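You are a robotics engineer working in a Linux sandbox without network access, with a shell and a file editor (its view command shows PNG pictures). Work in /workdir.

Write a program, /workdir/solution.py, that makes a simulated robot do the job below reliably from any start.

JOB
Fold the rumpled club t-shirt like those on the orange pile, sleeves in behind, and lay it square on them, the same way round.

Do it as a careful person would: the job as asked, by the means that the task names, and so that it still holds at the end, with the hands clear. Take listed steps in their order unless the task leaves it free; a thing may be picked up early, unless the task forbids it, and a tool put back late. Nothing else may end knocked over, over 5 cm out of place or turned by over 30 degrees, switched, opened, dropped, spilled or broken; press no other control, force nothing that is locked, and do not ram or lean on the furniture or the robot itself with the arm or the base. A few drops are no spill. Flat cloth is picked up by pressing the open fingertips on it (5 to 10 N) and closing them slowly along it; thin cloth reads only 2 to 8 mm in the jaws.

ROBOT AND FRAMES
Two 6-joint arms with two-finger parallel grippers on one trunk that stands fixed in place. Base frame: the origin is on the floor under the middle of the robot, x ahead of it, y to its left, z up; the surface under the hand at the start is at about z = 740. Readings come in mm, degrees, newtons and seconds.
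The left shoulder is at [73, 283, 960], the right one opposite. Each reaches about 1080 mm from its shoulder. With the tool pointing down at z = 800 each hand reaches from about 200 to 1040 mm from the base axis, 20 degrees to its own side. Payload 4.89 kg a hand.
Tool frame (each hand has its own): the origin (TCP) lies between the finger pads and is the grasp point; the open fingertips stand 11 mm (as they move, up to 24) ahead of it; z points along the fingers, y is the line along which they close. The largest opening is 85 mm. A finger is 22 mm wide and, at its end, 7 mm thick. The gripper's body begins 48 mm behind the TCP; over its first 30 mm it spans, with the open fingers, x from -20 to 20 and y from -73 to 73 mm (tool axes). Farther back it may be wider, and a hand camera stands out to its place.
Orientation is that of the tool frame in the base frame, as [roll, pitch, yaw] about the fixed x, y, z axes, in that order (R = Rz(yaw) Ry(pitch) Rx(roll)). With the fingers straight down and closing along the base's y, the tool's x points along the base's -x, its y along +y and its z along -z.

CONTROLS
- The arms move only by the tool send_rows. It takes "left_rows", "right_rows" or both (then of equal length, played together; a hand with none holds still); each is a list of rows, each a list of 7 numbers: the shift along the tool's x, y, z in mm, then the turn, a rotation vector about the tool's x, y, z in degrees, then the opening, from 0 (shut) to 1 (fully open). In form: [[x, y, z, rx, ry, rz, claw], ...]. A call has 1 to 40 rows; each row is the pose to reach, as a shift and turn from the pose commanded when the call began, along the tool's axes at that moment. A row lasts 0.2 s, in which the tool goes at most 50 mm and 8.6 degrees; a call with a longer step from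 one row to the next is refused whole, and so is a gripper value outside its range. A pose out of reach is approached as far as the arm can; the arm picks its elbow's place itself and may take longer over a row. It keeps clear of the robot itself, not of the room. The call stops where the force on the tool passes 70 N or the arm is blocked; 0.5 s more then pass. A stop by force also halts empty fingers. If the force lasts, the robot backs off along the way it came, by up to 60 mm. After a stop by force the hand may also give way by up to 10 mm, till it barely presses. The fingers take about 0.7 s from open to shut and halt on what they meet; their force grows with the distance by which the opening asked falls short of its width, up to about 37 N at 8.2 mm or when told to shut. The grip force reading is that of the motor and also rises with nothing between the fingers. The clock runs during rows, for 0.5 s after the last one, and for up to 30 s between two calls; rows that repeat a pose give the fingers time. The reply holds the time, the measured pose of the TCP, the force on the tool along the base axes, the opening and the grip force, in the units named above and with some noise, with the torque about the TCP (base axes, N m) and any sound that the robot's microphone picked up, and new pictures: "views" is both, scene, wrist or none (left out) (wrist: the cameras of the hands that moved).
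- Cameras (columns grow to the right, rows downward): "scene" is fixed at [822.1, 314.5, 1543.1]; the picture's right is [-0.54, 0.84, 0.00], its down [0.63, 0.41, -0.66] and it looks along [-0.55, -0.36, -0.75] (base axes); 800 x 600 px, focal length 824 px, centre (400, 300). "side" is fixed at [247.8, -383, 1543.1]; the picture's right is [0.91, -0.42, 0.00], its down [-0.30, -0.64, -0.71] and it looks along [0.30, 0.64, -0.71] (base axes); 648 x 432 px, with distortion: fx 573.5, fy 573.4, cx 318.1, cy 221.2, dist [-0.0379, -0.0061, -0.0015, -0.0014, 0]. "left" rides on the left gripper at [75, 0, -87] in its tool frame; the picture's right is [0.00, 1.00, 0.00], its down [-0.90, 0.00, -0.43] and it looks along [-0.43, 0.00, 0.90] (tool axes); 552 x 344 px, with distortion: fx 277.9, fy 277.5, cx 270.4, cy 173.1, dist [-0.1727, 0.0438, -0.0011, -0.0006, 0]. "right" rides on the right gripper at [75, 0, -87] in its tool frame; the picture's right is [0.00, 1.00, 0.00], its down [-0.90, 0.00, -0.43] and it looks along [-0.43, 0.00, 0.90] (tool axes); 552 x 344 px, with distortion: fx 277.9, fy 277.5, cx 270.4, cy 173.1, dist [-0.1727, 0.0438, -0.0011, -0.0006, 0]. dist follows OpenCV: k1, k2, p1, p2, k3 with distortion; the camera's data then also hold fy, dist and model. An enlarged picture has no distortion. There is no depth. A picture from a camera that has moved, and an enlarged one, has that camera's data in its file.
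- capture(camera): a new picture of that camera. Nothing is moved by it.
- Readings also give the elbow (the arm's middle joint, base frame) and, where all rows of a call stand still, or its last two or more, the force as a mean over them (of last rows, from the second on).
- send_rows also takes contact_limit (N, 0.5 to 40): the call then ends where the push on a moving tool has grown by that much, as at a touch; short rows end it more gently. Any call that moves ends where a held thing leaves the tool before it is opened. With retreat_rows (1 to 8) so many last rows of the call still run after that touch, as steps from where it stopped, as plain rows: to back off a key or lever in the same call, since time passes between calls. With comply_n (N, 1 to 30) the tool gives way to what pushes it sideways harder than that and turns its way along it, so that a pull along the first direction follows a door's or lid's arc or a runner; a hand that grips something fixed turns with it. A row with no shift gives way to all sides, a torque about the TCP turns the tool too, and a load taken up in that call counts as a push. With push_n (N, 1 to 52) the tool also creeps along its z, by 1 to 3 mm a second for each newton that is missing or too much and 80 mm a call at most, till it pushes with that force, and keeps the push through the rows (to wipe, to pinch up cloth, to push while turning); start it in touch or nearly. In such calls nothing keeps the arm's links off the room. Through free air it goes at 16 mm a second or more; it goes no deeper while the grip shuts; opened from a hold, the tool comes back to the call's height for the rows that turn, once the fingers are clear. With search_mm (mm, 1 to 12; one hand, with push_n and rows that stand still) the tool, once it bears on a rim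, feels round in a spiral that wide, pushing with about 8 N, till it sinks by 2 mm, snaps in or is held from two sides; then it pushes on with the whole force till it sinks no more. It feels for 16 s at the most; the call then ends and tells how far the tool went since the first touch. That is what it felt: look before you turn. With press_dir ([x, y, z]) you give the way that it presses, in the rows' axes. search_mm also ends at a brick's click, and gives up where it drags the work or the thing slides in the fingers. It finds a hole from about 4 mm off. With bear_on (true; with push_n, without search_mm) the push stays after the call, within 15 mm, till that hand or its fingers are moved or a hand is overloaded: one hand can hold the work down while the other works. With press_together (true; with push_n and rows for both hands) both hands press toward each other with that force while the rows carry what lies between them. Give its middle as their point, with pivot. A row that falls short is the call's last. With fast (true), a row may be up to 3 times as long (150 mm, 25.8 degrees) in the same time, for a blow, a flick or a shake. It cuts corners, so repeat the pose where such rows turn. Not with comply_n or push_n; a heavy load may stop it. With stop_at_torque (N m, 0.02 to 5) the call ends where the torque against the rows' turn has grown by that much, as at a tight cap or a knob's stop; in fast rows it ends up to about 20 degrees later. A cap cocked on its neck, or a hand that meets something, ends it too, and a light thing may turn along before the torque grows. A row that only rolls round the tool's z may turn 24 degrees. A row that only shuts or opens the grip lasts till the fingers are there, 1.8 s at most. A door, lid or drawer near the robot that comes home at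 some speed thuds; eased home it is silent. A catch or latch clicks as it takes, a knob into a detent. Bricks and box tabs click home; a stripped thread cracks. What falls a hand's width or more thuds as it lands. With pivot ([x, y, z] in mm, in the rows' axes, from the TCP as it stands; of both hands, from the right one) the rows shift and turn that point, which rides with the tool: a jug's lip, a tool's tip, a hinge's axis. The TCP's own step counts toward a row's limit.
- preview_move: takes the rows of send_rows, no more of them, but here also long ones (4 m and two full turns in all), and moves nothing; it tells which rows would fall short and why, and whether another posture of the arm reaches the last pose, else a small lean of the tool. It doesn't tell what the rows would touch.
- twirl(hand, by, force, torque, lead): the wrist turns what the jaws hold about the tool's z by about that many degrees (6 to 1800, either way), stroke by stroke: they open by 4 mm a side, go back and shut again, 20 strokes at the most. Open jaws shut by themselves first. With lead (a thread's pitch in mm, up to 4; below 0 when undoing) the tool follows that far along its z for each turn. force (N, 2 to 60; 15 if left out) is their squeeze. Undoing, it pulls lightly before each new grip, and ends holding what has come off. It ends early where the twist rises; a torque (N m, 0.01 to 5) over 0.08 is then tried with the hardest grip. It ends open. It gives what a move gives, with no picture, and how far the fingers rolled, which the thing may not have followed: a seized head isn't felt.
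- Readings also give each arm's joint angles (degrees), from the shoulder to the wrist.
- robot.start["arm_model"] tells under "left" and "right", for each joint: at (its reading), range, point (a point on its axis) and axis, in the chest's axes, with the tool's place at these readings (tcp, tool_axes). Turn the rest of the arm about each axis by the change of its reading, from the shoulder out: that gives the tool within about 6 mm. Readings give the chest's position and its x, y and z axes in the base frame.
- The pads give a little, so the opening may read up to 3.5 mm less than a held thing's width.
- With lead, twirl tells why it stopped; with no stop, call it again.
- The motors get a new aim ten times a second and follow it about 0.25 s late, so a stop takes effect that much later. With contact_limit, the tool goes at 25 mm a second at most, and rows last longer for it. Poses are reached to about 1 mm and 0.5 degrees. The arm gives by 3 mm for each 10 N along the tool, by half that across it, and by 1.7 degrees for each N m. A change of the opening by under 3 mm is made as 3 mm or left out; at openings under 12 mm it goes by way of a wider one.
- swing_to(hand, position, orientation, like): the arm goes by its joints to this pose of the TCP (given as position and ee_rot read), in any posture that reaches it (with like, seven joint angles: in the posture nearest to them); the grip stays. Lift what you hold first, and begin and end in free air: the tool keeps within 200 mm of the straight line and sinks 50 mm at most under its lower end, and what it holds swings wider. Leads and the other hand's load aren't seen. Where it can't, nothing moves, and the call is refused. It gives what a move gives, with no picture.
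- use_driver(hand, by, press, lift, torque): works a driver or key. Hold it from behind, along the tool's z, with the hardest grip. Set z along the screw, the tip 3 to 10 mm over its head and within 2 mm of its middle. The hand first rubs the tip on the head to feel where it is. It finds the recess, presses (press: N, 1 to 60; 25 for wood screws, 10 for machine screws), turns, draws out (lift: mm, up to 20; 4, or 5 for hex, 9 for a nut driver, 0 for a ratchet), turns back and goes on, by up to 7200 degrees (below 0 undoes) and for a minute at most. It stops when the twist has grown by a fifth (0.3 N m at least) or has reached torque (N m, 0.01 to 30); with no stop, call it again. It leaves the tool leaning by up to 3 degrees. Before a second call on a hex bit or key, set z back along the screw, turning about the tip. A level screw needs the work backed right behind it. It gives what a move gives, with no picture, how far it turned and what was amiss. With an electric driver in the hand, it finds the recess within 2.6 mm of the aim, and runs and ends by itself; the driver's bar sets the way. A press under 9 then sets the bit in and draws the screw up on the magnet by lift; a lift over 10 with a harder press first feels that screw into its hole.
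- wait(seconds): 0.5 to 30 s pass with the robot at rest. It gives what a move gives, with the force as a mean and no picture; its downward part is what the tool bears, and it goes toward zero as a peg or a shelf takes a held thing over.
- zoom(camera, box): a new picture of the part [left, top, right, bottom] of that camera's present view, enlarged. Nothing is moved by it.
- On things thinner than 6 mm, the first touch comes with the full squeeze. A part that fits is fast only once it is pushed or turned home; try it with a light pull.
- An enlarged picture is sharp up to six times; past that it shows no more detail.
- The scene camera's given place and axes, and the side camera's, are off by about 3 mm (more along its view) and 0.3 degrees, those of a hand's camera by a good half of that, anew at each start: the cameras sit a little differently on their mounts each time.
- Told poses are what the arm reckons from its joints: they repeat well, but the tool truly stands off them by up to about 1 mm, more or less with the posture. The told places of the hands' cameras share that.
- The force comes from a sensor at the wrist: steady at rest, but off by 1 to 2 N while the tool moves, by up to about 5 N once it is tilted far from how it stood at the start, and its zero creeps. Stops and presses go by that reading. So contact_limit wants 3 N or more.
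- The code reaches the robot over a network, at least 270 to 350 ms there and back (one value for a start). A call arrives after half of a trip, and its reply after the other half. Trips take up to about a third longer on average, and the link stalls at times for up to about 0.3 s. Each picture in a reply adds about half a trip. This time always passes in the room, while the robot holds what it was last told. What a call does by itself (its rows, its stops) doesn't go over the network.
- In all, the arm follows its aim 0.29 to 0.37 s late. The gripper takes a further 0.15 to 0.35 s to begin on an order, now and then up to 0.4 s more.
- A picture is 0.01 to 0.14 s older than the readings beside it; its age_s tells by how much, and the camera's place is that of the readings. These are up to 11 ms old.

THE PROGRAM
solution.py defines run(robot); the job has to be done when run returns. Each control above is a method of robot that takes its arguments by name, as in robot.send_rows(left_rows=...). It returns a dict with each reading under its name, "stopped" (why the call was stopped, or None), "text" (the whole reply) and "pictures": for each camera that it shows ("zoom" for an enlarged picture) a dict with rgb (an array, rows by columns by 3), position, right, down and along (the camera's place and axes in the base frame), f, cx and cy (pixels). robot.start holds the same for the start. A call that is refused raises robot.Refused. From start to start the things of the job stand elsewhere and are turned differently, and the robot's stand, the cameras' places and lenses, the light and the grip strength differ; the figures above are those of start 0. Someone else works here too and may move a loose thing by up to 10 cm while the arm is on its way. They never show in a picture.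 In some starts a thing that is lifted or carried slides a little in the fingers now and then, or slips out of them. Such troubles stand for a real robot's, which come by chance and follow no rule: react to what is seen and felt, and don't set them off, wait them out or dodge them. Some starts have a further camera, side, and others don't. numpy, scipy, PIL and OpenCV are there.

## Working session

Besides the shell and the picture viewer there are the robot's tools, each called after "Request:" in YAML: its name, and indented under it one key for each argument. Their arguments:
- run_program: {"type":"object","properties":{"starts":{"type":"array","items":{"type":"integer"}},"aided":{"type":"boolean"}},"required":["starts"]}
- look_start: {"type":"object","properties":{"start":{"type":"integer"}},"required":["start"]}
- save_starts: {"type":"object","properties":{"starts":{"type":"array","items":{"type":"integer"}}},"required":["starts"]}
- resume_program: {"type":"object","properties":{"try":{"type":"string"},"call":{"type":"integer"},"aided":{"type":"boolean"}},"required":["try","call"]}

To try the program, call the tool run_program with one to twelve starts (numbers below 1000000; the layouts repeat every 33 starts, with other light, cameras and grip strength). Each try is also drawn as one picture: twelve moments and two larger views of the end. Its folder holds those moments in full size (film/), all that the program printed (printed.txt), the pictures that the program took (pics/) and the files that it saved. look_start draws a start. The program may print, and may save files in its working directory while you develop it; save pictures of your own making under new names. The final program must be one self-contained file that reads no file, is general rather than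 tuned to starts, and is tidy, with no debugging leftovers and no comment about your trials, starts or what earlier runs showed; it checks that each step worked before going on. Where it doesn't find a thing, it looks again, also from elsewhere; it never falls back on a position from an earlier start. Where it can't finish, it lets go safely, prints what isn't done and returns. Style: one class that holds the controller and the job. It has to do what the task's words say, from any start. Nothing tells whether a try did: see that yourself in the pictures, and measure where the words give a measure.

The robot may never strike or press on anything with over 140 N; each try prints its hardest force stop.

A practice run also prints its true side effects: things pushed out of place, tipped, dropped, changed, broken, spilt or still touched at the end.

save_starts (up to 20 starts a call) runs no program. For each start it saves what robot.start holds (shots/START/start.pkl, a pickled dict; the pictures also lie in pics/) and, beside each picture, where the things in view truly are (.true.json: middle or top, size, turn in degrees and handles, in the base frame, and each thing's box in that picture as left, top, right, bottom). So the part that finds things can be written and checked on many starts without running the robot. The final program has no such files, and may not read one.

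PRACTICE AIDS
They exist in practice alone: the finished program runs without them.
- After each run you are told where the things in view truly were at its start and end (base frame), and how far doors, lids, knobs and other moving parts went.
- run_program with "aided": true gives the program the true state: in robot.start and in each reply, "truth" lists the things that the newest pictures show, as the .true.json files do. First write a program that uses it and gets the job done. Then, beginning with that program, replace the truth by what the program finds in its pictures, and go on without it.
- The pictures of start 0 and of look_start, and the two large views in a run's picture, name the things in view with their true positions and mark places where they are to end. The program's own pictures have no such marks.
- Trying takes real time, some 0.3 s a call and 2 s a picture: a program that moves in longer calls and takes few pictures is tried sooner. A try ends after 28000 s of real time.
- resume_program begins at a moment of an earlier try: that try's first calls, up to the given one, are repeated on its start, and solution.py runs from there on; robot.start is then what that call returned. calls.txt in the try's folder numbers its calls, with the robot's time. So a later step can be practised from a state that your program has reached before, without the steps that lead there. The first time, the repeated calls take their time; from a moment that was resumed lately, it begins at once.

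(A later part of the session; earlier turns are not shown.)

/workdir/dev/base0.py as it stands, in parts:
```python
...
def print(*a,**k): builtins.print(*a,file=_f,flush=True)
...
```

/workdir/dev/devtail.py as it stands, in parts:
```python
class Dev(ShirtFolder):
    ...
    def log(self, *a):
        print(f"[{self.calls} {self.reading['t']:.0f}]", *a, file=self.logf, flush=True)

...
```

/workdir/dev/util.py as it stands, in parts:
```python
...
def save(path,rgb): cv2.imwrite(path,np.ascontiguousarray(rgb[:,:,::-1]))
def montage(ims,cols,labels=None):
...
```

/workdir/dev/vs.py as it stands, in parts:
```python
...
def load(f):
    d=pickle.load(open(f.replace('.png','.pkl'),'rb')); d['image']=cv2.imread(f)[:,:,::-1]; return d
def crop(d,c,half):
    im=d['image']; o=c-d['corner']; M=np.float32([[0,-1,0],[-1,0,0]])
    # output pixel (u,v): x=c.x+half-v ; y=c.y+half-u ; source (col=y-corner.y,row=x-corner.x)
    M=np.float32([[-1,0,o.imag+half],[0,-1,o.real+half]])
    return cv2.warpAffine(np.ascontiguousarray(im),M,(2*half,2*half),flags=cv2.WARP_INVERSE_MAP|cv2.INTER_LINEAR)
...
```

View /workdir/pics/a.png

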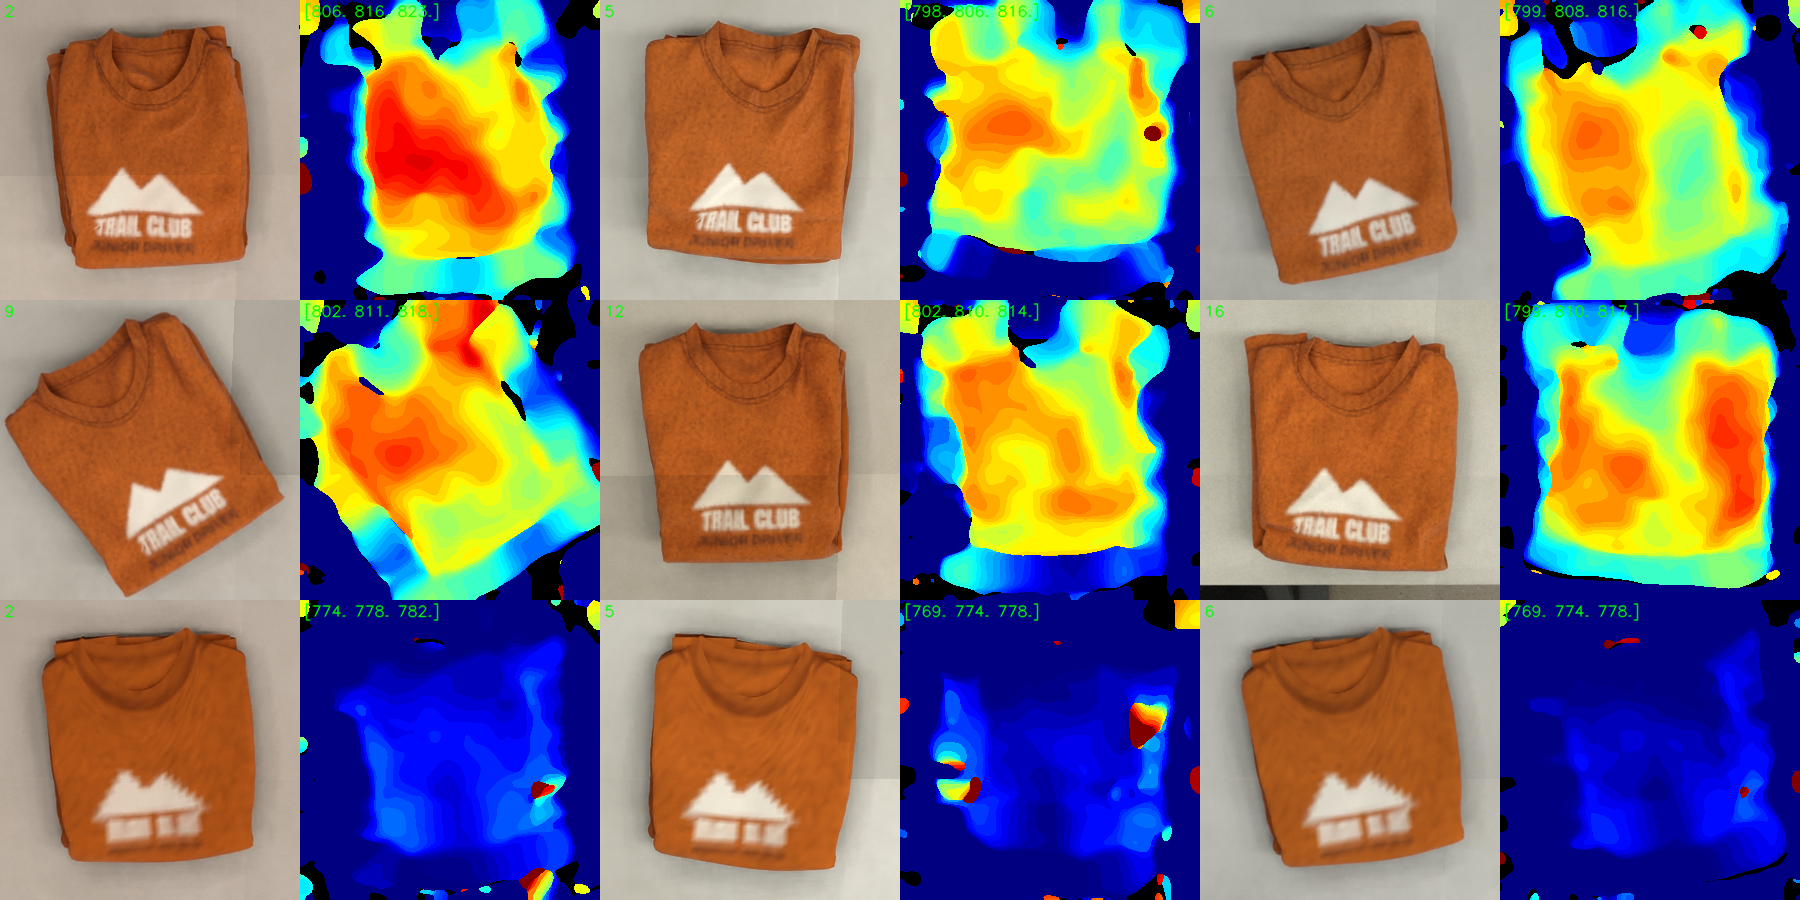

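```bash
cd /workdir/dev; awk '/LOOK 11 /,/LOOK 13 /' ../runs/014_start10/log.txt | cut -c1-250 | grep -v "^.*pile"; echo; awk '/LOOK 13 /,/EVENT toss/' ../runs/014_start14/log.txt | cut -c1-250;  awk '/LOOK 5 /,/EVENT toss/' ../runs/014_start16/log.txt | cut -c1-250
```

```text
[287 362] LOOK 11 (171689, True, None) [{'name': 'orange t-shirt', 'centre': [582.0, 208.0, 744.0], 'top_z': 763.0, 'own_corners': [[828.0, 386.0, 759.0], [835.0, 45.0, 749.0], [472.0, -47.0, 745.0], [477.0, 441.0, 748.0]], 'lies_open': 0.95, 'neck':
[287 362]   body (0.36, 485, -179, True) packet None edge 44
[287 362] EVENT fold_flap
[288 362]    preview right hand would fall short: row 23, 24, 25, 26, 27, 28 (row 23: the arm would meet the other arm; short by 13.0 mm and 1.0 degrees; another posture of the arm reaches the last pose)
[289 362]    preview left hand would fall short: row 30, 31 (row 30: the arm would meet the other arm; short by 6.0 mm and 1.0 degrees; another posture of the arm reaches the last pose) right hand would fall short: row 22, 23, 24, 25, 26, 27, 28, 29,
[292 372]   play 11   | l [812, 40, 870, 1, 0, -3] w36.5 g0 F[0, 0, 0] | r [476, -38, 870, 1, 0, -3] w36.5 g0 F[0, 0, 0]
[294 374]   play 2   | l [811, 41, 795, 0, 0, -3] w36.5 g0 F[1, -1, 0] | r [476, -39, 795, 1, 0, -3] w36.5 g0 F[0, 0, 1]
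[295 377]   play 3 {'contact_limit': 14}  | l [812, 41, 740, 1, 0, -3] w36.7 g0 F[0, 0, 2] | r [476, -38, 740, 1, 0, -3] w36.5 g0 F[0, 0, 4]
[296 380]   play 8 {'push_n': 6}  | l [812, 58, 742, 1, 0, -3] w3.1 g6 F[0, -2, 5] | r [476, -21, 743, 1, 0, -3] w3.6 g8 F[1, -2, 5]
[297 382]   play 2   | l [812, 58, 742, 1, 0, -3] w2.4 g23 F[1, 0, 2] | r [476, -21, 743, 1, 0, -3] w2.9 g23 F[0, 0, 2]
[299 387]   play 14   | l [810, 163, 748, 1, -1, 30] w2.4 g23 F[-1, -1, 2] | r [471, 278, 749, 1, 0, 10] w2.9 g23 F[1, 1, 1]
[300 388]   play 4   | l [810, 163, 751, 1, -1, 30] w26.4 g0 F[0, -1, 3] | r [471, 278, 751, 1, 0, 10] w25.9 g0 F[0, 0, 0]
[302 391]   play 6  stopped in row 6 (left hand): the arm was blocked (arm near  | l [809, 196, 847, 1, 0, 10] w26.4 g0 F[0, -2, 1] | r [473, 311, 848, 1, 0, 3] w25.9 g0 F[0, -2, 1]
[302 391] EVENT TROUBLE stopped in row 6 (left hand): the arm was blocked (arm near the other arm); the commanded pose is now the measured one
[303 393]   play 4   | l [810, 199, 848, 1, 0, 10] w45.6 g0 F[0, 0, 0] | r [472, 313, 849, 1, 0, 3] w45.1 g0 F[0, 0, 0]
[304 393]    preview left hand would fall short: row 2, 3 (row 2: the arm would meet the other arm; short by 2.0 mm and 4.0 degrees; another posture of the arm reaches the last pose) right hand would fall short: row 1, 2 (row 1: the arm would meet th
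[306 396]   play 4   | l [810, 199, 888, 1, 0, 10] w45.6 g0 F[0, 0, 0] | r [472, 314, 889, 1, 0, -10] w44.9 g0 F[0, 1, 0]
[308 401]   play 17   | l [440, 421, 1052, 0, 0, 0] w85.2 g0 F[0, 0, 0] | r [440, -419, 1052, 0, 0, 0] w85.2 g0 F[1, 0, 0]
[310 404]   play 8   | l [616, 216, 1266, 0, 12, 0] w85.2 g0 F[1, 0, 1] | r [594, -214, 1131, 0, 14, 0] w85.2 g0 F[-1, -1, 0]
[319 404] LOOK 12 (125905, True, None) [{'name': 'orange t-shirt', 'centre': [583.0, 246.0, 746.0], 'top_z': 765.0, 'own_corners': [[830.0, 385.0, 758.0], [836.0, 190.0, 759.0], [474.0, 283.0, 763.0], [477.0, 441.0, 748.0]], 'lies_open': 0.71, 'neck'
[319 404]   body None packet None edge 45
[319 404] EVENT fold_flap
[322 414]   play 16   | l [804, 381, 868, 1, 0, 3] w36.0 g0 F[0, 0, 0] | r [474, 434, 873, 90, 0, -15] w40.1 g0 F[0, 0, 0]
[324 417]   play 2   | l [807, 384, 793, 1, 0, 3] w36.0 g0 F[0, -1, 0] | r [470, 433, 796, 90, 0, -15] w40.1 g0 F[1, 0, 0]
[325 420]   play 3 {'contact_limit': 14}  | l [808, 383, 740, 1, 0, 3] w36.0 g0 F[1, 0, 1] | r [471, 433, 744, 91, 0, -15] w40.3 g0 F[0, -1, 6]
[326 423]   play 8 {'push_n': 6}  | l [808, 366, 742, 1, 0, 3] w3.1 g5 F[0, 2, 4] | r [453, 433, 745, 91, 0, -15] w3.6 g23 F[4, 0, 5]
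[327 425]   play 2   | l [808, 367, 742, 1, 0, 3] w2.9 g23 F[0, 0, 2]
[329 429]   play 14   | l [809, 261, 749, 1, 0, -30] w2.4 g23 F[-2, 0, 2] | r [454, 144, 751, 91, 0, -15] w4.1 g23 F[3, 4, 6]
[330 430]   play 4   | l [809, 261, 752, 1, 0, -30] w26.4 g0 F[1, 0, 2] | r [453, 142, 751, 91, 1, -15] w25.7 g0 F[0, 1, 2]
[332 433]   play 6   | l [810, 226, 869, 1, 0, 0] w26.4 g0 F[0, 0, 0] | r [453, 107, 869, 91, 0, 0] w25.9 g0 F[0, 0, 0]
[334 436]   play 12   | l [631, 290, 1265, 0, 14, 0] w85.2 g0 F[2, 0, 0] | r [595, -213, 1131, 0, 14, 0] w85.2 g0 F[0, 0, 0]
[342 441]   play 2   | l [618, 202, 1265, 0, 13, 0] w85.2 g0 F[1, 0, 0] | r [595, -214, 1130, 0, 14, 0] w85.2 g0 F[0, 0, 0]
[346 441] LOOK 13 (66337, True, None) [{'name': 'orange t-shirt', 'centre': [580.0, 194.0, 750.0], 'top_z': 782.0, 'own_corners': [[814.0, 242.0, 768.0], [828.0, 200.0, 759.0], [472.0, 233.0, 750.0], [447.0, 135.0, 777.0]], 'lies_open': 0.38, 'neck':

[360 470] LOOK 13 (158873, True, np.complex128(520.1722936342828+121.26852360386518j)) [{'name': 'orange t-shirt', 'centre': [580.0, 109.0, 745.0], 'top_z': 774.0, 'own_corners': [[827.0, -61.0, 749.0], [836.0, 267.0, 742.0], [484.0, 319.0, 755.0], [
[360 470]   body (0.76, 478, 179, True) packet None edge 49
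[360 470] EVENT spread_by_hem
[362 470]    preview left hand would fall short: row 23 (row 23: the arm would meet the other arm; short by 24.0 mm and 3.0 degrees; another posture of the arm reaches the last pose) right hand would fall short: row 22, 23 (row 22: the arm would meet
[363 470]    preview left hand would fall short: row 23, 24 (row 23: the arm would meet the other arm; short by 17.0 mm and 2.0 degrees; another posture of the arm reaches the last pose) right hand would fall short: row 23, 24 (row 23: the arm would 
[364 470]    preview left hand would fall short: row 24 (row 24: the arm would meet the other arm; short by 26.0 mm and 3.0 degrees; another posture of the arm reaches the last pose) right hand would fall short: row 24 (row 24: the arm would meet the
[365 470]    preview right hand would fall short: row 24, 25, 26, 27 (row 24: the arm would meet the other arm; short by 17.0 mm and 1.0 degrees; another posture of the arm reaches the last pose)
[366 470]    preview right hand would fall short: row 26, 27, 28 (row 26: the arm would meet the other arm; short by 31.0 mm and 2.0 degrees; another posture of the arm reaches the last pose)
[366 470] EVENT toss
[71 69] LOOK 5 (132849, True, np.complex128(650.9763890556831+78.83188594195636j)) [{'name': 'orange t-shirt', 'centre': [589.0, 108.0, 748.0], 'top_z': 774.0, 'own_corners': [[441.0, 346.0, 753.0], [307.0, 55.0, 754.0], [535.0, -60.0, 743.0], [719.0
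[71 69]   body (4.79, 426, -21, True) packet None edge 98
[71 69] EVENT spread_by_hem
[73 69]    preview left hand would fall short: row 20 (row 20: the arm would meet the other arm; short by 6.0 mm and 4.0 degrees; another posture of the arm reaches the last pose) right hand would fall short: row 19, 20 (row 19: the arm would meet th
[74 69]    preview left hand would fall short: row 21, 22, 23 (row 21: the arm would meet the other arm; short by 6.0 mm and 3.0 degrees; another posture of the arm reaches the last pose) right hand would fall short: row 21, 22 (row 21: the arm would
[75 69]    preview right hand would fall short: row 22, 23, 24, 25, 26, 27, 28 (row 22: the arm would meet the other arm; short by 7.0 mm and 1.0 degrees; another posture of the arm reaches the last pose)
[76 69]    preview right hand would fall short: row 23, 24, 25, 26, 27 (row 23: the arm would meet the other arm; short by 16.0 mm and 1.0 degrees; another posture of the arm reaches the last pose)
[77 69]    preview right hand would fall short: row 24, 25, 26, 27 (row 24: the arm would meet the other arm; short by 26.0 mm and 1.0 degrees; another posture of the arm reaches the last pose)
[77 69] EVENT toss
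```

```bash
cd /workdir/dev; python3 vs.py 014 10 shirt 3 600 300 7,8,9; ls ../runs/014_start10/ ../runs/014_start10/film; python3 - <<'E'
from vs import *
for n in (11,12,13):
    d=load(f'../runs/014_start10/v{n}_shirt.png'); print(d['corner']+520*(1+1j), d['frame'], [t for t in d['truth'] if t['name'].startswith('orange')])
E
```

```text
../runs/014_start10/:
calls.txt
film
film.png
log.txt
pics
printed.txt
solution.py
v01_pile.pkl
v01_pile.png
v02_pile.pkl
v02_pile.png
v03_pile.pkl
v03_pile.png
v04_shirt.pkl
v04_shirt.png
v05_shirt.pkl
v05_shirt.png
v06_shirt.pkl
v06_shirt.png
v07_shirt.pkl
v07_shirt.png
v08_shirt.pkl
v08_shirt.png
v09_shirt.pkl
v09_shirt.png
v10_shirt.pkl
v10_shirt.png
v11_shirt.pkl
v11_shirt.png
v12_shirt.pkl
v12_shirt.png
v13_shirt.pkl
v13_shirt.png
v14_shirt.pkl
v14_shirt.png
v15_shirt.pkl
v15_shirt.png
v16_shirt.pkl
v16_shirt.png
v17_shirt.pkl
v17_shirt.png

../runs/014_start10/film:
00_0s.png
01_22s.png
02_51s.png
03_94s.png
04_119s.png
05_149s.png
06_186s.png
07_232s.png
08_291s.png
09_407s.png
10_505s.png
11_612s.png
(596.5887746616328+201.12710964617327j) None [{'name': 'orange t-shirt', 'centre': [582.0, 208.0, 744.0], 'corners': [[468.0, 452.0, 748.0], [472.0, -47.0, 745.0], [842.0, 42.0, 743.0], [833.0, 381.0, 751.0]], 'top_z': 763.0, 'own_corners': [[828.0, 386.0, 759.0], [835.0, 45.0, 749.0], [472.0, -47.0, 745.0], [477.0, 441.0, 748.0]], 'lies_open': 0.95, 'neck': [360.0, 196.0, 743.0]}]
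(600.2241745727687+287.5625628090668j) namespace(origin=np.complex128(837.7914661977064+212.73288705356083j), axis=np.complex128(-0.9999340858738351-0.011481459300012278j), run=array([324, 325, 326, 327, 328, 329, 330, 331, 332, 333, 334, 335, 336,
       337, 338, 339, 340, 341, 342, 343, 344, 345, 346, 347, 348, 349,
       350, 351, 352, 353, 354, 355, 356, 357, 358, 359, 360, 361, 362,
       363, 364, 365, 366, 367, 368, 369, 370, 371, 372, 373, 374, 375,
       376, 377, 378, 379, 380, 381, 382, 383, 384, 385, 386, 387, 388,
       389, 390, 391, 392, 393, 394, 395, 396, 397, 398, 399, 400, 401,
       402, 403, 404, 405, 406, 407, 408, 409, 410, 411, 412, 413, 414,
       415, 416, 417, 418, 419, 420, 421, 422, 423, 424, 425, 426, 427,
       428, 429, 430, 431, 432, 433, 434, 435, 436, 437, 438, 439, 440,
       441, 442, 443, 444, 445, 446, 447, 448, 449, 450, 451, 452, 453,
       454, 455, 456, 457, 458, 459, 460, 461, 462, 463, 464, 465, 466,
       467, 468, 469, 470, 471, 472, 473, 474, 475, 476, 477, 478, 479,
       480, 481, 482, 483, 484, 485, 486, 487, 488, 489, 490, 491, 492,
       493, 494, 495, 496]), length=np.float64(484.68547875710664), flaw=np.float64(0.36403365497083295), collar_out=np.True_) [{'name': 'orange t-shirt', 'centre': [583.0, 246.0, 746.0], 'corners': [[468.0, 452.0, 748.0], [352.0, 144.0, 742.0], [846.0, 124.0, 755.0], [830.0, 385.0, 758.0]], 'top_z': 765.0, 'own_corners': [[830.0, 385.0, 758.0], [836.0, 190.0, 759.0], [474.0, 283.0, 763.0], [477.0, 441.0, 748.0]], 'lies_open': 0.71, 'neck': [361.0, 195.0, 743.0]}]
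(599.3231211276851+188.58049100265157j) namespace(origin=np.complex128(837.7914661977064+212.73288705356083j), axis=np.complex128(-0.9999340858738351-0.011481459300012278j), run=array([324, 325, 326, 327, 328, 329, 330, 331, 332, 333, 334, 335, 336,
       337, 338, 339, 340, 341, 342, 343, 344, 345, 346, 347, 348, 349,
       350, 351, 352, 353, 354, 355, 356, 357, 358, 359, 360, 361, 362,
       363, 364, 365, 366, 367, 368, 369, 370, 371, 372, 373, 374, 375,
       376, 377, 378, 379, 380, 381, 382, 383, 384, 385, 386, 387, 388,
       389, 390, 391, 392, 393, 394, 395, 396, 397, 398, 399, 400, 401,
       402, 403, 404, 405, 406, 407, 408, 409, 410, 411, 412, 413, 414,
       415, 416, 417, 418, 419, 420, 421, 422, 423, 424, 425, 426, 427,
       428, 429, 430, 431, 432, 433, 434, 435, 436, 437, 438, 439, 440,
       441, 442, 443, 444, 445, 446, 447, 448, 449, 450, 451, 452, 453,
       454, 455, 456, 457, 458, 459, 460, 461, 462, 463, 464, 465, 466,
       467, 468, 469, 470, 471, 472, 473, 474, 475, 476, 477, 478, 479,
       480, 481, 482, 483, 484, 485, 486, 487, 488, 489, 490, 491, 492,
       493, 494, 495, 496]), length=np.float64(484.68547875710664), flaw=np.float64(0.36403365497083295), collar_out=np.True_) [{'name': 'orange t-shirt', 'centre': [580.0, 194.0, 750.0], 'corners': [[353.0, 247.0, 746.0], [370.0, 127.0, 750.0], [840.0, 133.0, 752.0], [824.0, 278.0, 751.0]], 'top_z': 782.0, 'own_corners': [[814.0, 242.0, 768.0], [828.0, 200.0, 759.0], [472.0, 233.0, 750.0], [447.0, 135.0, 777.0]], 'lies_open': 0.38, 'neck': [364.0, 194.0, 744.0]}]
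```

View /workdir/pics/a.png

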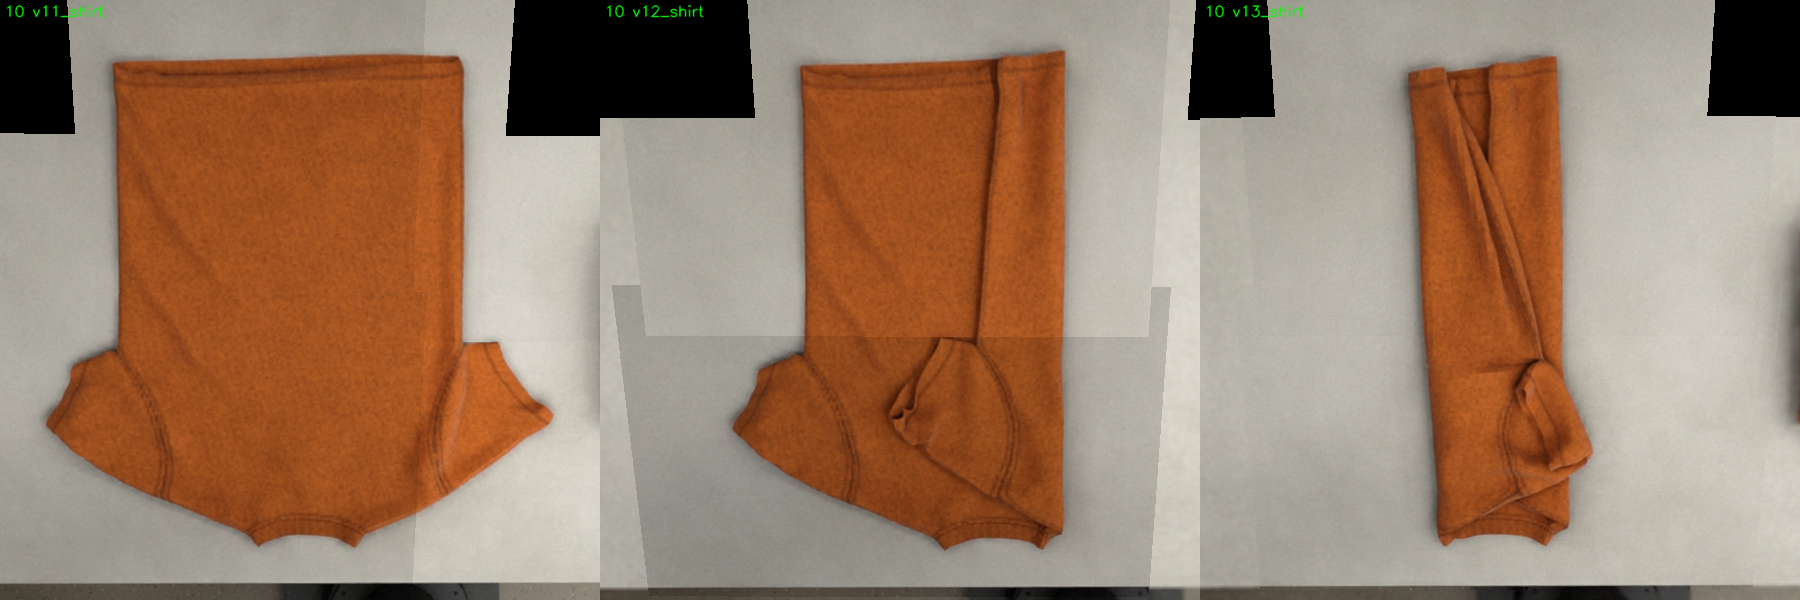

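```bash
cd /workdir/dev; cat > fr.py <<'E'
import sys
from vs import *
# fr.py run:start:idx,... cols size  -> views in the shirt's frame with fold lines
ims=[];lab=[]
for spec in sys.argv[1].split(' '):
    r,k,idx=spec.split(':')
    for n in idx.split(','):
        f=glob.glob(f'../runs/{r}_start{k}/v{int(n):02d}_*.png')[0]; d=load(f)
        fr=d['frame']
        if fr is None: fr=load(glob.glob(f'../runs/{r}_start{k}/v{int(n)+1:02d}_*.png')[0])['frame']
        V,U=np.indices((580,600)); P=fr.origin+fr.axis*((V-40)+1j*(U-300))-d['corner']
        im=cv2.remap(np.ascontiguousarray(d['image']),P.imag.astype(np.float32),P.real.astype(np.float32),1)
        for s in (1,-1): cv2.line(im,(300+s*101,40),(300+s*79,410),(0,255,255),1)
        cv2.line(im,(300,0),(300,30),(0,255,255),1)
        S=int(sys.argv[3]); ims.append(cv2.resize(im,(S,S*580//600),interpolation=cv2.INTER_AREA)); lab.append(f'{r} {k} {n}')
save('../pics/a.png',montage(ims,int(sys.argv[2]),lab))
E
python3 fr.py "014:18:7,8,9 014:2:7,8 014:15:11,12,13 014:9:7,8 014:5:7,8 014:6:8 014:12:8 014:4:8" 5 390; python3 - <<'E'
import json
L=json.load(open('layouts.json')); print(type(L)); print(str(L)[:1500])
E
awk '/LOOK 7 /,/LOOK 9 /' ../runs/014_start18/log.txt | cut -c1-150 | grep play
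```

```text
<class 'dict'>
{'0': {'near': 210, 'left': 656, 'pile': [430.0, -277.0], 'yaw': -68.0, 'heap': [500.0, -5.0], 'key': [529.1, 328.5, 1103.7]}, '1': {'near': 204, 'left': 650, 'pile': [477.0, -376.0], 'yaw': -89.0, 'heap': [534.0, 68.0], 'key': [589.8, 267.9, 1045.9]}, '2': {'near': 212, 'left': 804, 'pile': [682.0, -155.0], 'yaw': -85.0, 'heap': [665.0, 166.0], 'key': [548.1, 456.1, 1040.1]}, '3': {'near': 204, 'left': 548, 'pile': [437.0, -427.0], 'yaw': -98.0, 'heap': [486.0, -82.0], 'key': [606.9, 137.9, 1039.6]}, '4': {'near': 306, 'left': 650, 'pile': [527.0, -395.0], 'yaw': -82.0, 'heap': [645.0, 58.0], 'key': [630.0, 282.4, 1002.7]}, '5': {'near': 208, 'left': 600, 'pile': [442.0, -366.0], 'yaw': -94.0, 'heap': [471.0, -42.0], 'key': [526.5, 192.3, 1085.4]}, '6': {'near': 208, 'left': 648, 'pile': [550.0, -370.0], 'yaw': -80.0, 'heap': [510.0, 107.0], 'key': [529.6, 308.7, 1014.9]}, '7': {'near': 208, 'left': 648, 'pile': [457.0, -344.0], 'yaw': -68.0, 'heap': [518.0, -10.0], 'key': [541.8, 321.2, 1046.6]}, '8': {'near': 256, 'left': 598, 'pile': [530.0, -318.0], 'yaw': -100.0, 'heap': [607.0, -55.0], 'key': [535.4, 165.5, 1014.5]}, '9': {'near': 204, 'left': 748, 'pile': [559.0, -252.0], 'yaw': -58.0, 'heap': [523.0, 169.0], 'key': [501.5, 450.9, 1062.7]}, '10': {'near': 204, 'left': 848, 'pile': [566.0, -214.0], 'yaw': -93.0, 'heap': [630.0, 278.0], 'key': [455.2, 386.6, 1057.5]}, '11': {'near': 256, 'left': 602, 'pile': [450.0, -385.0], 'yaw': -97.0, 'heap': [552.0, -52.0], 'key': 
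[147 162]   play 11   | l [860, 563, 870, 1, 0, 3] w36.1 g0 F[0, -1, 0] | r [440, -421, 1053, 0, 0, 0] w85.1 g0 F[-1, 0, 0]
[149 164]   play 2   | l [863, 562, 794, 1, 0, 3] w36.1 g0 F[0, 0, 0] | r [441, -420, 1050, 0, 0, 0] w85.1 g0 F[0, 0, 0]
[150 167]   play 3 {'contact_limit': 14}  | l [862, 562, 740, 1, 0, 3] w36.1 g0 F[-1, 0, 3]
[151 170]   play 8 {'push_n': 6}  | l [863, 545, 742, 1, 0, 3] w3.3 g9 F[0, 2, 6]
[152 172]   play 2   | l [862, 545, 743, 1, 0, 3] w2.9 g34 F[0, 0, 3]
[154 175]   play 9   | l [864, 446, 748, 1, 1, -30] w2.4 g34 F[2, 2, 0]
[155 176]   play 4   | l [864, 446, 751, 1, 1, -30] w25.5 g0 F[3, 2, 1]
[157 179]   play 6   | l [865, 411, 870, 1, 0, 0] w25.5 g0 F[0, -1, 0]
[159 182]   play 9   | l [538, 623, 868, 1, 0, 3] w36.3 g0 F[0, -1, 0] | r [440, -420, 1050, 0, 0, 0] w85.1 g0 F[0, 0, 0]
[161 184]   play 2   | l [538, 624, 796, 1, 0, 3] w36.7 g0 F[0, -1, 1] | r [440, -420, 1049, 0, 0, 0] w85.1 g0 F[0, 0, 0]
[162 187]   play 3 {'contact_limit': 14}  | l [539, 624, 740, 1, 0, 3] w36.7 g0 F[0, 0, 4]
[163 190]   play 8 {'push_n': 6}  | l [540, 608, 742, 1, -1, 3] w0.0 g27 F[0, 1, 5]
[164 191]   play 4   | l [539, 606, 742, 1, 0, 3] w44.9 g0 F[0, 0, 0] | r [440, -420, 1052, 0, 0, 0] w45.1 g0 F[0, 0, 0]
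[166 193]   play 3   | l [539, 606, 870, 1, 0, 0] w44.9 g0 F[0, 0, 0] | r [440, -420, 1092, 0, 0, 0] w45.1 g0 F[0, 0, 0]
[168 196]   play 7   | l [441, 419, 1050, 0, 0, 0] w84.7 g0 F[0, 0, 0] | r [440, -420, 1050, 0, 0, 0] w85.1 g0 F[-1, 0, 0]
[170 199]   play 10   | l [655, 462, 1265, 0, 11, 0] w84.7 g0 F[-1, 0, 0] | r [686, -51, 1132, 0, 8, 0] w85.1 g0 F[0, 0, 0]
[181 207]   play 10   | l [542, 604, 870, 1, 0, 3] w36.3 g0 F[0, 0, 0] | r [442, -421, 1050, 0, 0, 0] w85.1 g0 F[0, 0, 0]
[183 208]   play 2   | l [544, 603, 795, 1, 0, 3] w36.3 g0 F[1, 0, 1] | r [440, -421, 1050, 0, 0, 0] w85.1 g0 F[0, 0, 0]
[184 211]   play 3 {'contact_limit': 14}  | l [544, 605, 740, 1, 0, 3] w36.7 g0 F[0, -1, 4]
[185 214]   play 8 {'push_n': 6}  | l [545, 588, 742, 1, 0, 3] w2.9 g8 F[0, 1, 4]
[186 216]   play 2   | l [545, 587, 743, 1, 0, 3] w2.4 g34 F[0, 0, 1]
[188 219]   play 9   | l [550, 346, 748, 1, 0, -30] w2.4 g34 F[2, 2, 0]
[189 221]   play 4   | l [550, 346, 751, 1, 0, -30] w26.4 g0 F[3, 2, 1]
[191 223]   play 6   | l [550, 311, 870, 1, 0, 0] w26.4 g0 F[0, -2, 0]
[193 227]   play 10   | l [663, 458, 1264, 0, 11, 0] w85.1 g0 F[0, 0, -1] | r [687, -52, 1129, 0, 9, 1] w85.1 g0 F[0, 0, 0]
```

View /workdir/pics/a.png

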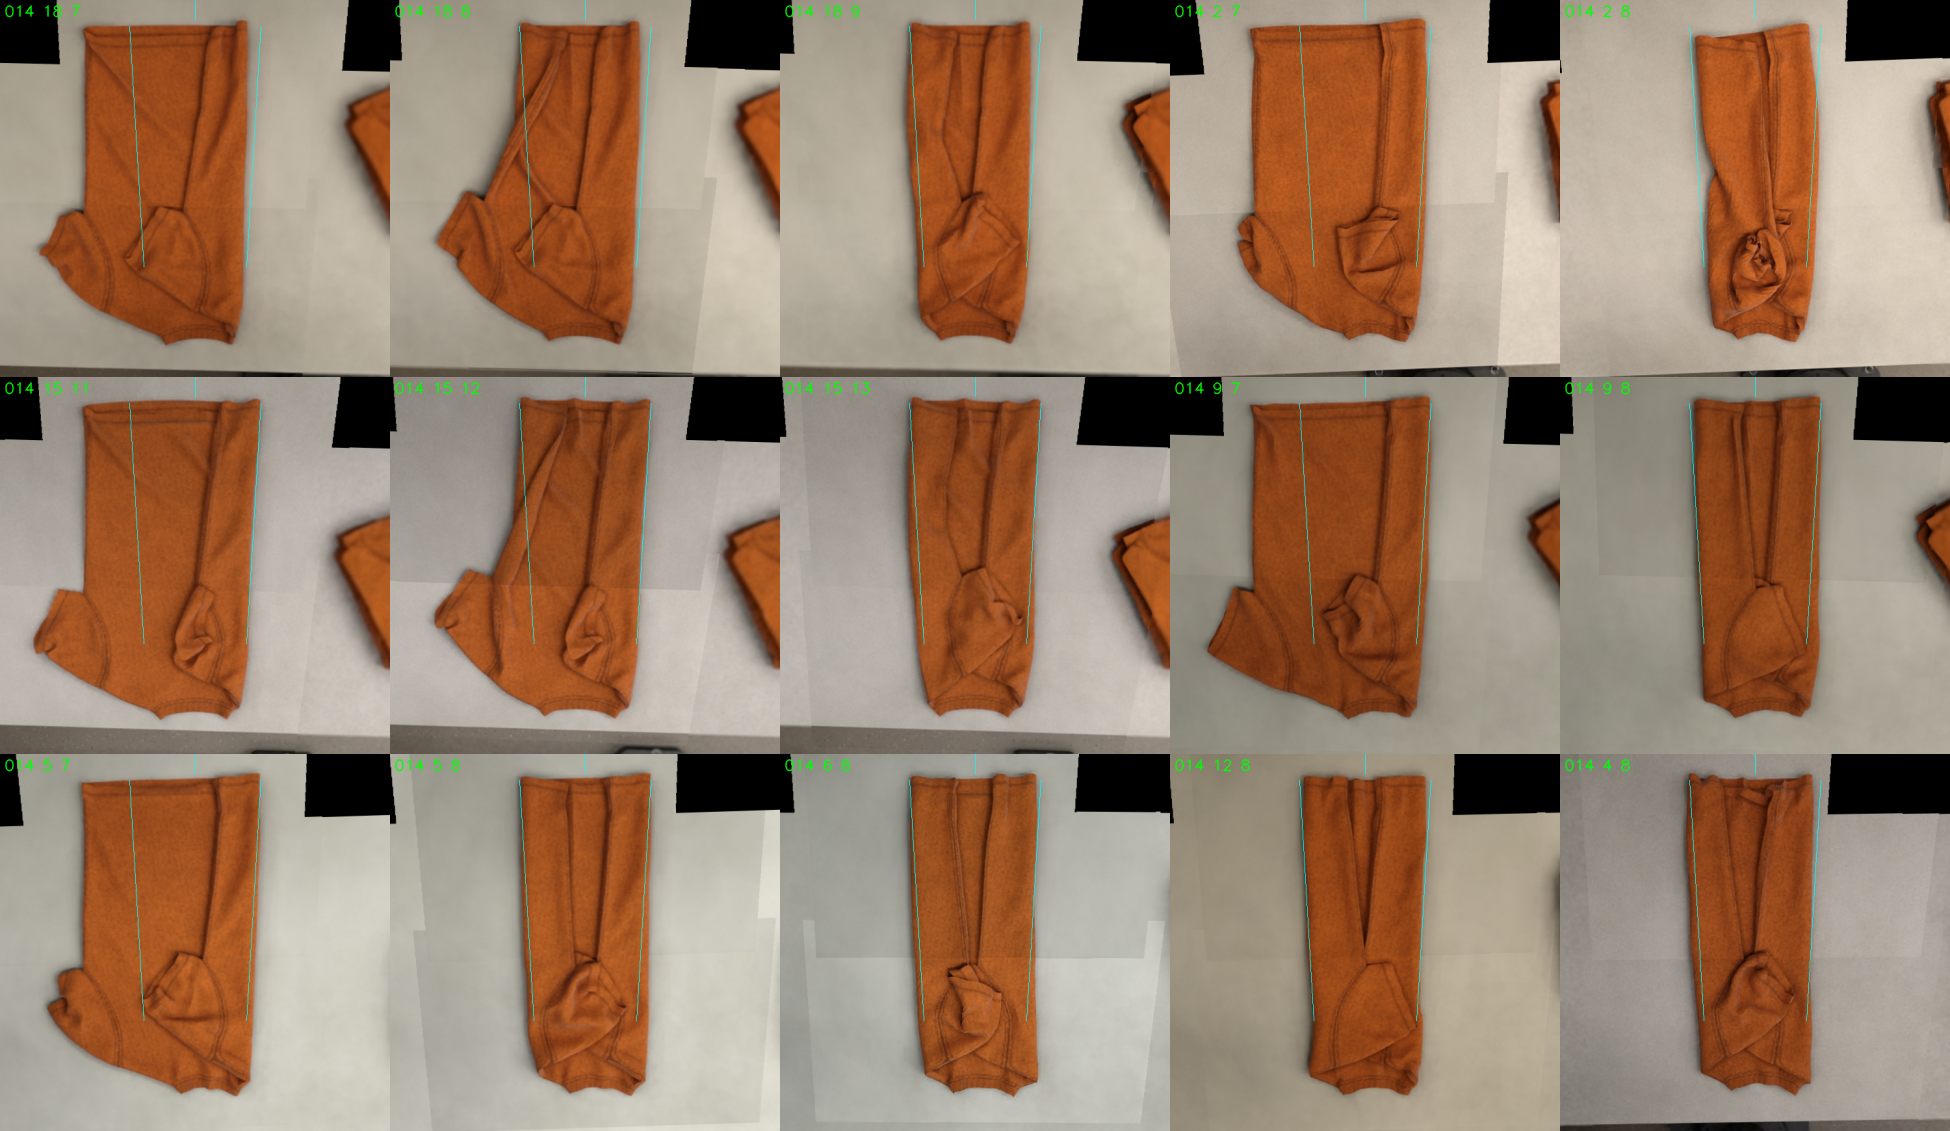

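```bash
cd /workdir/dev; python3 - <<'E'
import glob,re,collections
out=collections.defaultdict(list)
for f in sorted(glob.glob('../runs/0*_start*/log.txt')):
    L=open(f).read().split('\n'); ev=None
    for i,l in enumerate(L):
        if 'EVENT' in l and 'TROUBLE' not in l: ev=l.split('EVENT ')[1].split()[0]
        if 'push_n' in l:
            nxt=[m for m in L[i:i+8] if ' play ' in m][:4]
            for h in 'lr':
                seq=[]
                for m in nxt:
                    g=re.search(r'\| '+h+r' \[([^\]]*)\] w([\d.-]+) g(\d+)',m)
                    n=int(re.search(r'play (\d+)',m).group(1))
                    if g and float(g.group(2))<20: seq.append(f"{'R' if n==2 and len(seq)==1 else ''}{g.group(2)}/{g.group(3)}")
                if '| '+h in l: out[ev].append((f.split('/')[2],h,seq))
for ev in ('stack',):
    for a in out[ev]: print(ev,*a)
for ev in out:
    R=[a[2] for a in out[ev] if len(a[2])>1 and a[2][1][0]=='R']
    print(ev,len(out[ev]),len(R),[' '.join(r[:3]) for r in R[-14:]])
E
```

```text
stack 009_start0 l ['6.8/16', '6.0/13', '6.5/14']
stack 009_start0 r ['7.3/18', '6.5/14', '7.3/17']
stack 009_start1 l ['7.4/15', '7.0/14', '7.0/14']
stack 009_start1 r ['4.3/29', '4.3/29', '4.3/28']
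stack 009_start16 l ['4.0/32', '4.0/32', '4.0/33']
stack 009_start16 r ['6.1/24', '6.1/24', '6.1/23']
stack 009_start18 l ['3.5/34', '2.9/34', '2.9/34']
stack 009_start18 r ['6.4/17', '4.4/34', '4.0/34']
stack 009_start3 l ['7.6/16', '6.8/14', '7.6/16']
stack 009_start3 r ['8.0/13', '7.6/12', '8.0/13']
stack 009_start4 l ['7.2/20', '7.2/19', '7.2/19']
stack 009_start4 r ['3.2/34', '3.2/34', '3.2/34']
stack 009_start5 l ['4.1/40', '3.5/40', '3.5/40']
stack 009_start5 r ['4.3/12', 'R2.9/40', '2.9/40', '2.9/40']
stack 009_start6 l ['7.6/11', 'R6.8/23', '6.5/23', '6.5/22']
stack 009_start6 r ['6.1/15', '5.0/30', '5.0/31']
stack 009_start8 l ['8.1/18', '7.3/15', '7.3/16']
stack 009_start8 r ['6.5/15', '4.7/31', '4.7/30']
stack 009_start9 l ['4.4/24', '4.1/23', '4.1/23']
stack 009_start9 r ['6.5/12', 'R6.5/11', '4.8/23', '5.3/23']
stack 011_start0 l ['6.5/14', '4.7/10', '3.6/37']
stack 011_start0 r ['7.5/17', '6.8/13', '6.8/13']
stack 011_start1 l ['6.2/14', '6.2/13', '6.2/13']
stack 011_start1 r ['7.0/16', '5.9/13', '6.6/15']
stack 011_start11 l ['4.8/32', '4.0/32', '4.4/32']
stack 011_start11 r ['6.8/17', '6.5/15', '6.5/15']
stack 011_start13 l ['4.3/43', '4.0/43', '4.3/43']
stack 011_start13 r ['7.2/22', '6.5/20', '6.5/19']
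stack 011_start17 l ['7.8/17', '6.7/16', '7.0/16']
stack 011_start17 r ['7.0/14', '6.7/12', '7.8/15']
stack 011_start3 l ['5.6/18', '5.6/18', '6.0/18']
stack 011_start3 r ['7.2/22', '6.8/21', '7.6/22']
stack 011_start7 l ['7.7/11', 'R6.3/23', '5.9/22', '6.3/22']
stack 011_start7 r ['7.7/13', '7.7/12', '7.7/13']
stack 011_start8 l ['7.3/27', '6.8/26', '7.3/27']
stack 011_start8 r ['6.5/11', 'R3.9/31', '3.6/30', '3.9/31']
stack 014_start12 l ['6.4/28', '6.4/26', '6.4/26']
stack 014_start12 r ['4.8/42', '4.4/42', '4.4/42']
stack 014_start15 l ['7.6/19', '7.3/17', '7.6/18']
stack 014_start15 r ['5.6/5', 'R5.6/6', '2.8/35', '2.8/34']
stack 014_start16 l ['5.2/20', '4.8/20', '4.8/20']
stack 014_start16 r ['7.1/27', '6.7/27', '6.7/26']
stack 014_start18 l ['7.9/19', '7.7/18', '7.7/18']
stack 014_start18 r ['2.9/11', 'R1.5/33', '1.5/34', '1.5/34']
stack 014_start19 l ['3.5/5', 'R2.0/25', '2.0/25']
stack 014_start19 r ['6.4/20', '5.9/20']
stack 014_start2 l ['4.4/36', '4.4/36', '4.4/36']
stack 014_start2 r ['8.0/19', '7.6/18', '7.6/18']
stack 014_start4 l ['7.2/15', '7.2/15']
stack 014_start4 r ['3.2/34', '3.2/34']
stack 014_start5 l ['6.4/17', '6.1/16', '6.4/17']
stack 014_start5 r ['6.1/22', '5.2/40', '5.5/40']
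stack 014_start6 l ['7.6/12', '7.2/12', '7.6/13']
stack 014_start6 r ['6.8/12', '4.3/31', '4.7/30']
stack 014_start9 l ['7.1/16', '6.8/14', '7.1/15']
stack 014_start9 r ['6.5/14', '4.8/23', '5.3/23']
toss 153 33 ['4.3/10 R4.1/36 4.1/35', '3.6/11 R3.1/36 3.1/36', '4.5/7 R3.1/35 3.1/35', '4.8/10 R3.9/34 3.9/34', '4.0/10 R3.1/33 3.1/32', '3.1/8 R2.3/33 2.3/34', '3.6/6 R2.7/33 2.7/33', '6.4/4 R4.4/34 4.4/34', '3.5/10 R3.3/34 3.3/34', '4.0/8 R4.0/8 3.3/34', '2.9/8 R2.4/25 2.4/25', '4.0/5 R4.0/5 4.0/6', '3.5/10 R3.5/25 3.5/24', '0.0/0 R0.0/28']
spread_by_hem 112 87 ['3.1/7 R2.7/33 2.7/33', '3.6/8 R2.7/33 2.7/32', '3.3/8 R2.4/34 2.4/34', '2.9/9 R2.4/25 2.4/24', '2.9/6 R2.9/24 2.9/25', '3.3/10 R2.9/25 2.9/25', '2.9/5 R2.4/25 2.4/25', '3.2/10 R2.4/36 2.4/36', '4.0/12 R3.2/36 3.2/36', '2.9/6 R2.3/40 2.3/40', '3.2/7 R2.9/31 2.5/31', '2.9/6 R2.2/30 2.2/31', '2.4/4 R2.0/23 2.0/22', '2.4/10 R2.4/22 2.4/23']
fold_flap 126 105 ['3.2/9 R2.8/34 2.8/34', '2.8/10 R2.4/34 2.4/34', '2.4/7 R2.0/34 2.0/34', '2.9/7 R2.3/40 2.3/40', '2.3/9 R2.0/40 2.0/40', '2.9/6 R2.3/40 2.3/40', '2.9/9 R2.0/40 2.0/40', '2.5/4 R1.4/31 1.4/31', '2.9/4 R2.5/31 2.5/31', '2.9/8 R2.5/31 2.2/31', '3.2/5 R2.4/23 2.4/22', '2.4/7 R2.4/23 2.4/23', '3.6/7 R3.2/23 3.2/22', '2.7/7 R2.4/23 2.4/22']
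fold_in_half 62 32 ['3.6/7 R2.3/31 2.3/30', '2.7/6 R2.0/23 2.4/23', '2.7/7 R2.4/23 2.0/22', '4.4/10 R3.1/37 3.1/37', '4.4/8 R3.9/8 3.9/7', '4.0/11 R3.1/43 2.9/43', '4.5/6 R3.5/4 3.5/3', '4.9/8 R4.9/8 4.9/7', '3.6/7 R2.1/31 2.1/31', '4.0/10 R2.9/42 2.9/42', '4.4/9 R3.6/33 3.6/32', '4.8/10 R4.4/10 4.4/9', '4.0/9 R4.0/9 4.0/9', '4.1/6 R2.7/22 2.7/23']
stack 56 8 ['4.3/12 R2.9/40 2.9/40', '7.6/11 R6.8/23 6.5/23', '6.5/12 R6.5/11 4.8/23', '7.7/11 R6.3/23 5.9/22', '6.5/11 R3.9/31 3.6/30', '5.6/5 R5.6/6 2.8/35', '2.9/11 R1.5/33 1.5/34', '3.5/5 R2.0/25 2.0/25']
drag 4 2 ['3.3/8 R2.9/34 2.9/34', '2.8/7 R2.0/35 2.0/35']
lift_off 3 1 ['7.3/12 R5.9/27 5.9/27']
```

```bash
cd /workdir/dev; python3 - <<'E'
from vs import *
import re
ims=[];lab=[]
for r,k in [('014',k) for k in (4,15,18,19,2,5,6,9,12,16)]+[('011',k) for k in (0,8,11,13,1,3,7,17)]:
    L=open(f'../runs/{r}_start{k}/log.txt').read().split('\n')
    i=next(j for j,l in enumerate(L) if 'EVENT stack' in l)
    n=int(re.search(r'LOOK (\d+)',[l for l in L[:i] if 'LOOK' in l][-1]).group(1))
    j=next(j for j in range(i,len(L)) if 'push_n' in L[j])
    d=load(f'../runs/{r}_start{k}/v{n:02d}_shirt.png')
    P={h:(eval(re.search(r'\| '+h+r' (\[[^\]]*\]) w([\d.]+)',L[j]).group(1)),re.search(r'\| '+h+r' (\[[^\]]*\]) w([\d.]+)',L[j]).group(2)) for h in 'lr'}
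    c=complex(P['l'][0][0]+P['r'][0][0],P['l'][0][1]+P['r'][0][1])/2+80
    im=cv2.resize(crop(d,c,150),(300,300))
    for h in 'lr':
        x,y=P[h][0][:2]; u=int(150+c.imag-y); v=int(150+c.real-x)
        cv2.rectangle(im,(u-11,v-7),(u+11,v),(0,255,255),1)
    ims.append(im); lab.append(f"{r} {k} {P['l'][1]} {P['r'][1]}")
save('../pics/a.png',montage(ims,6,lab))
E
```

```text
(no output)
```

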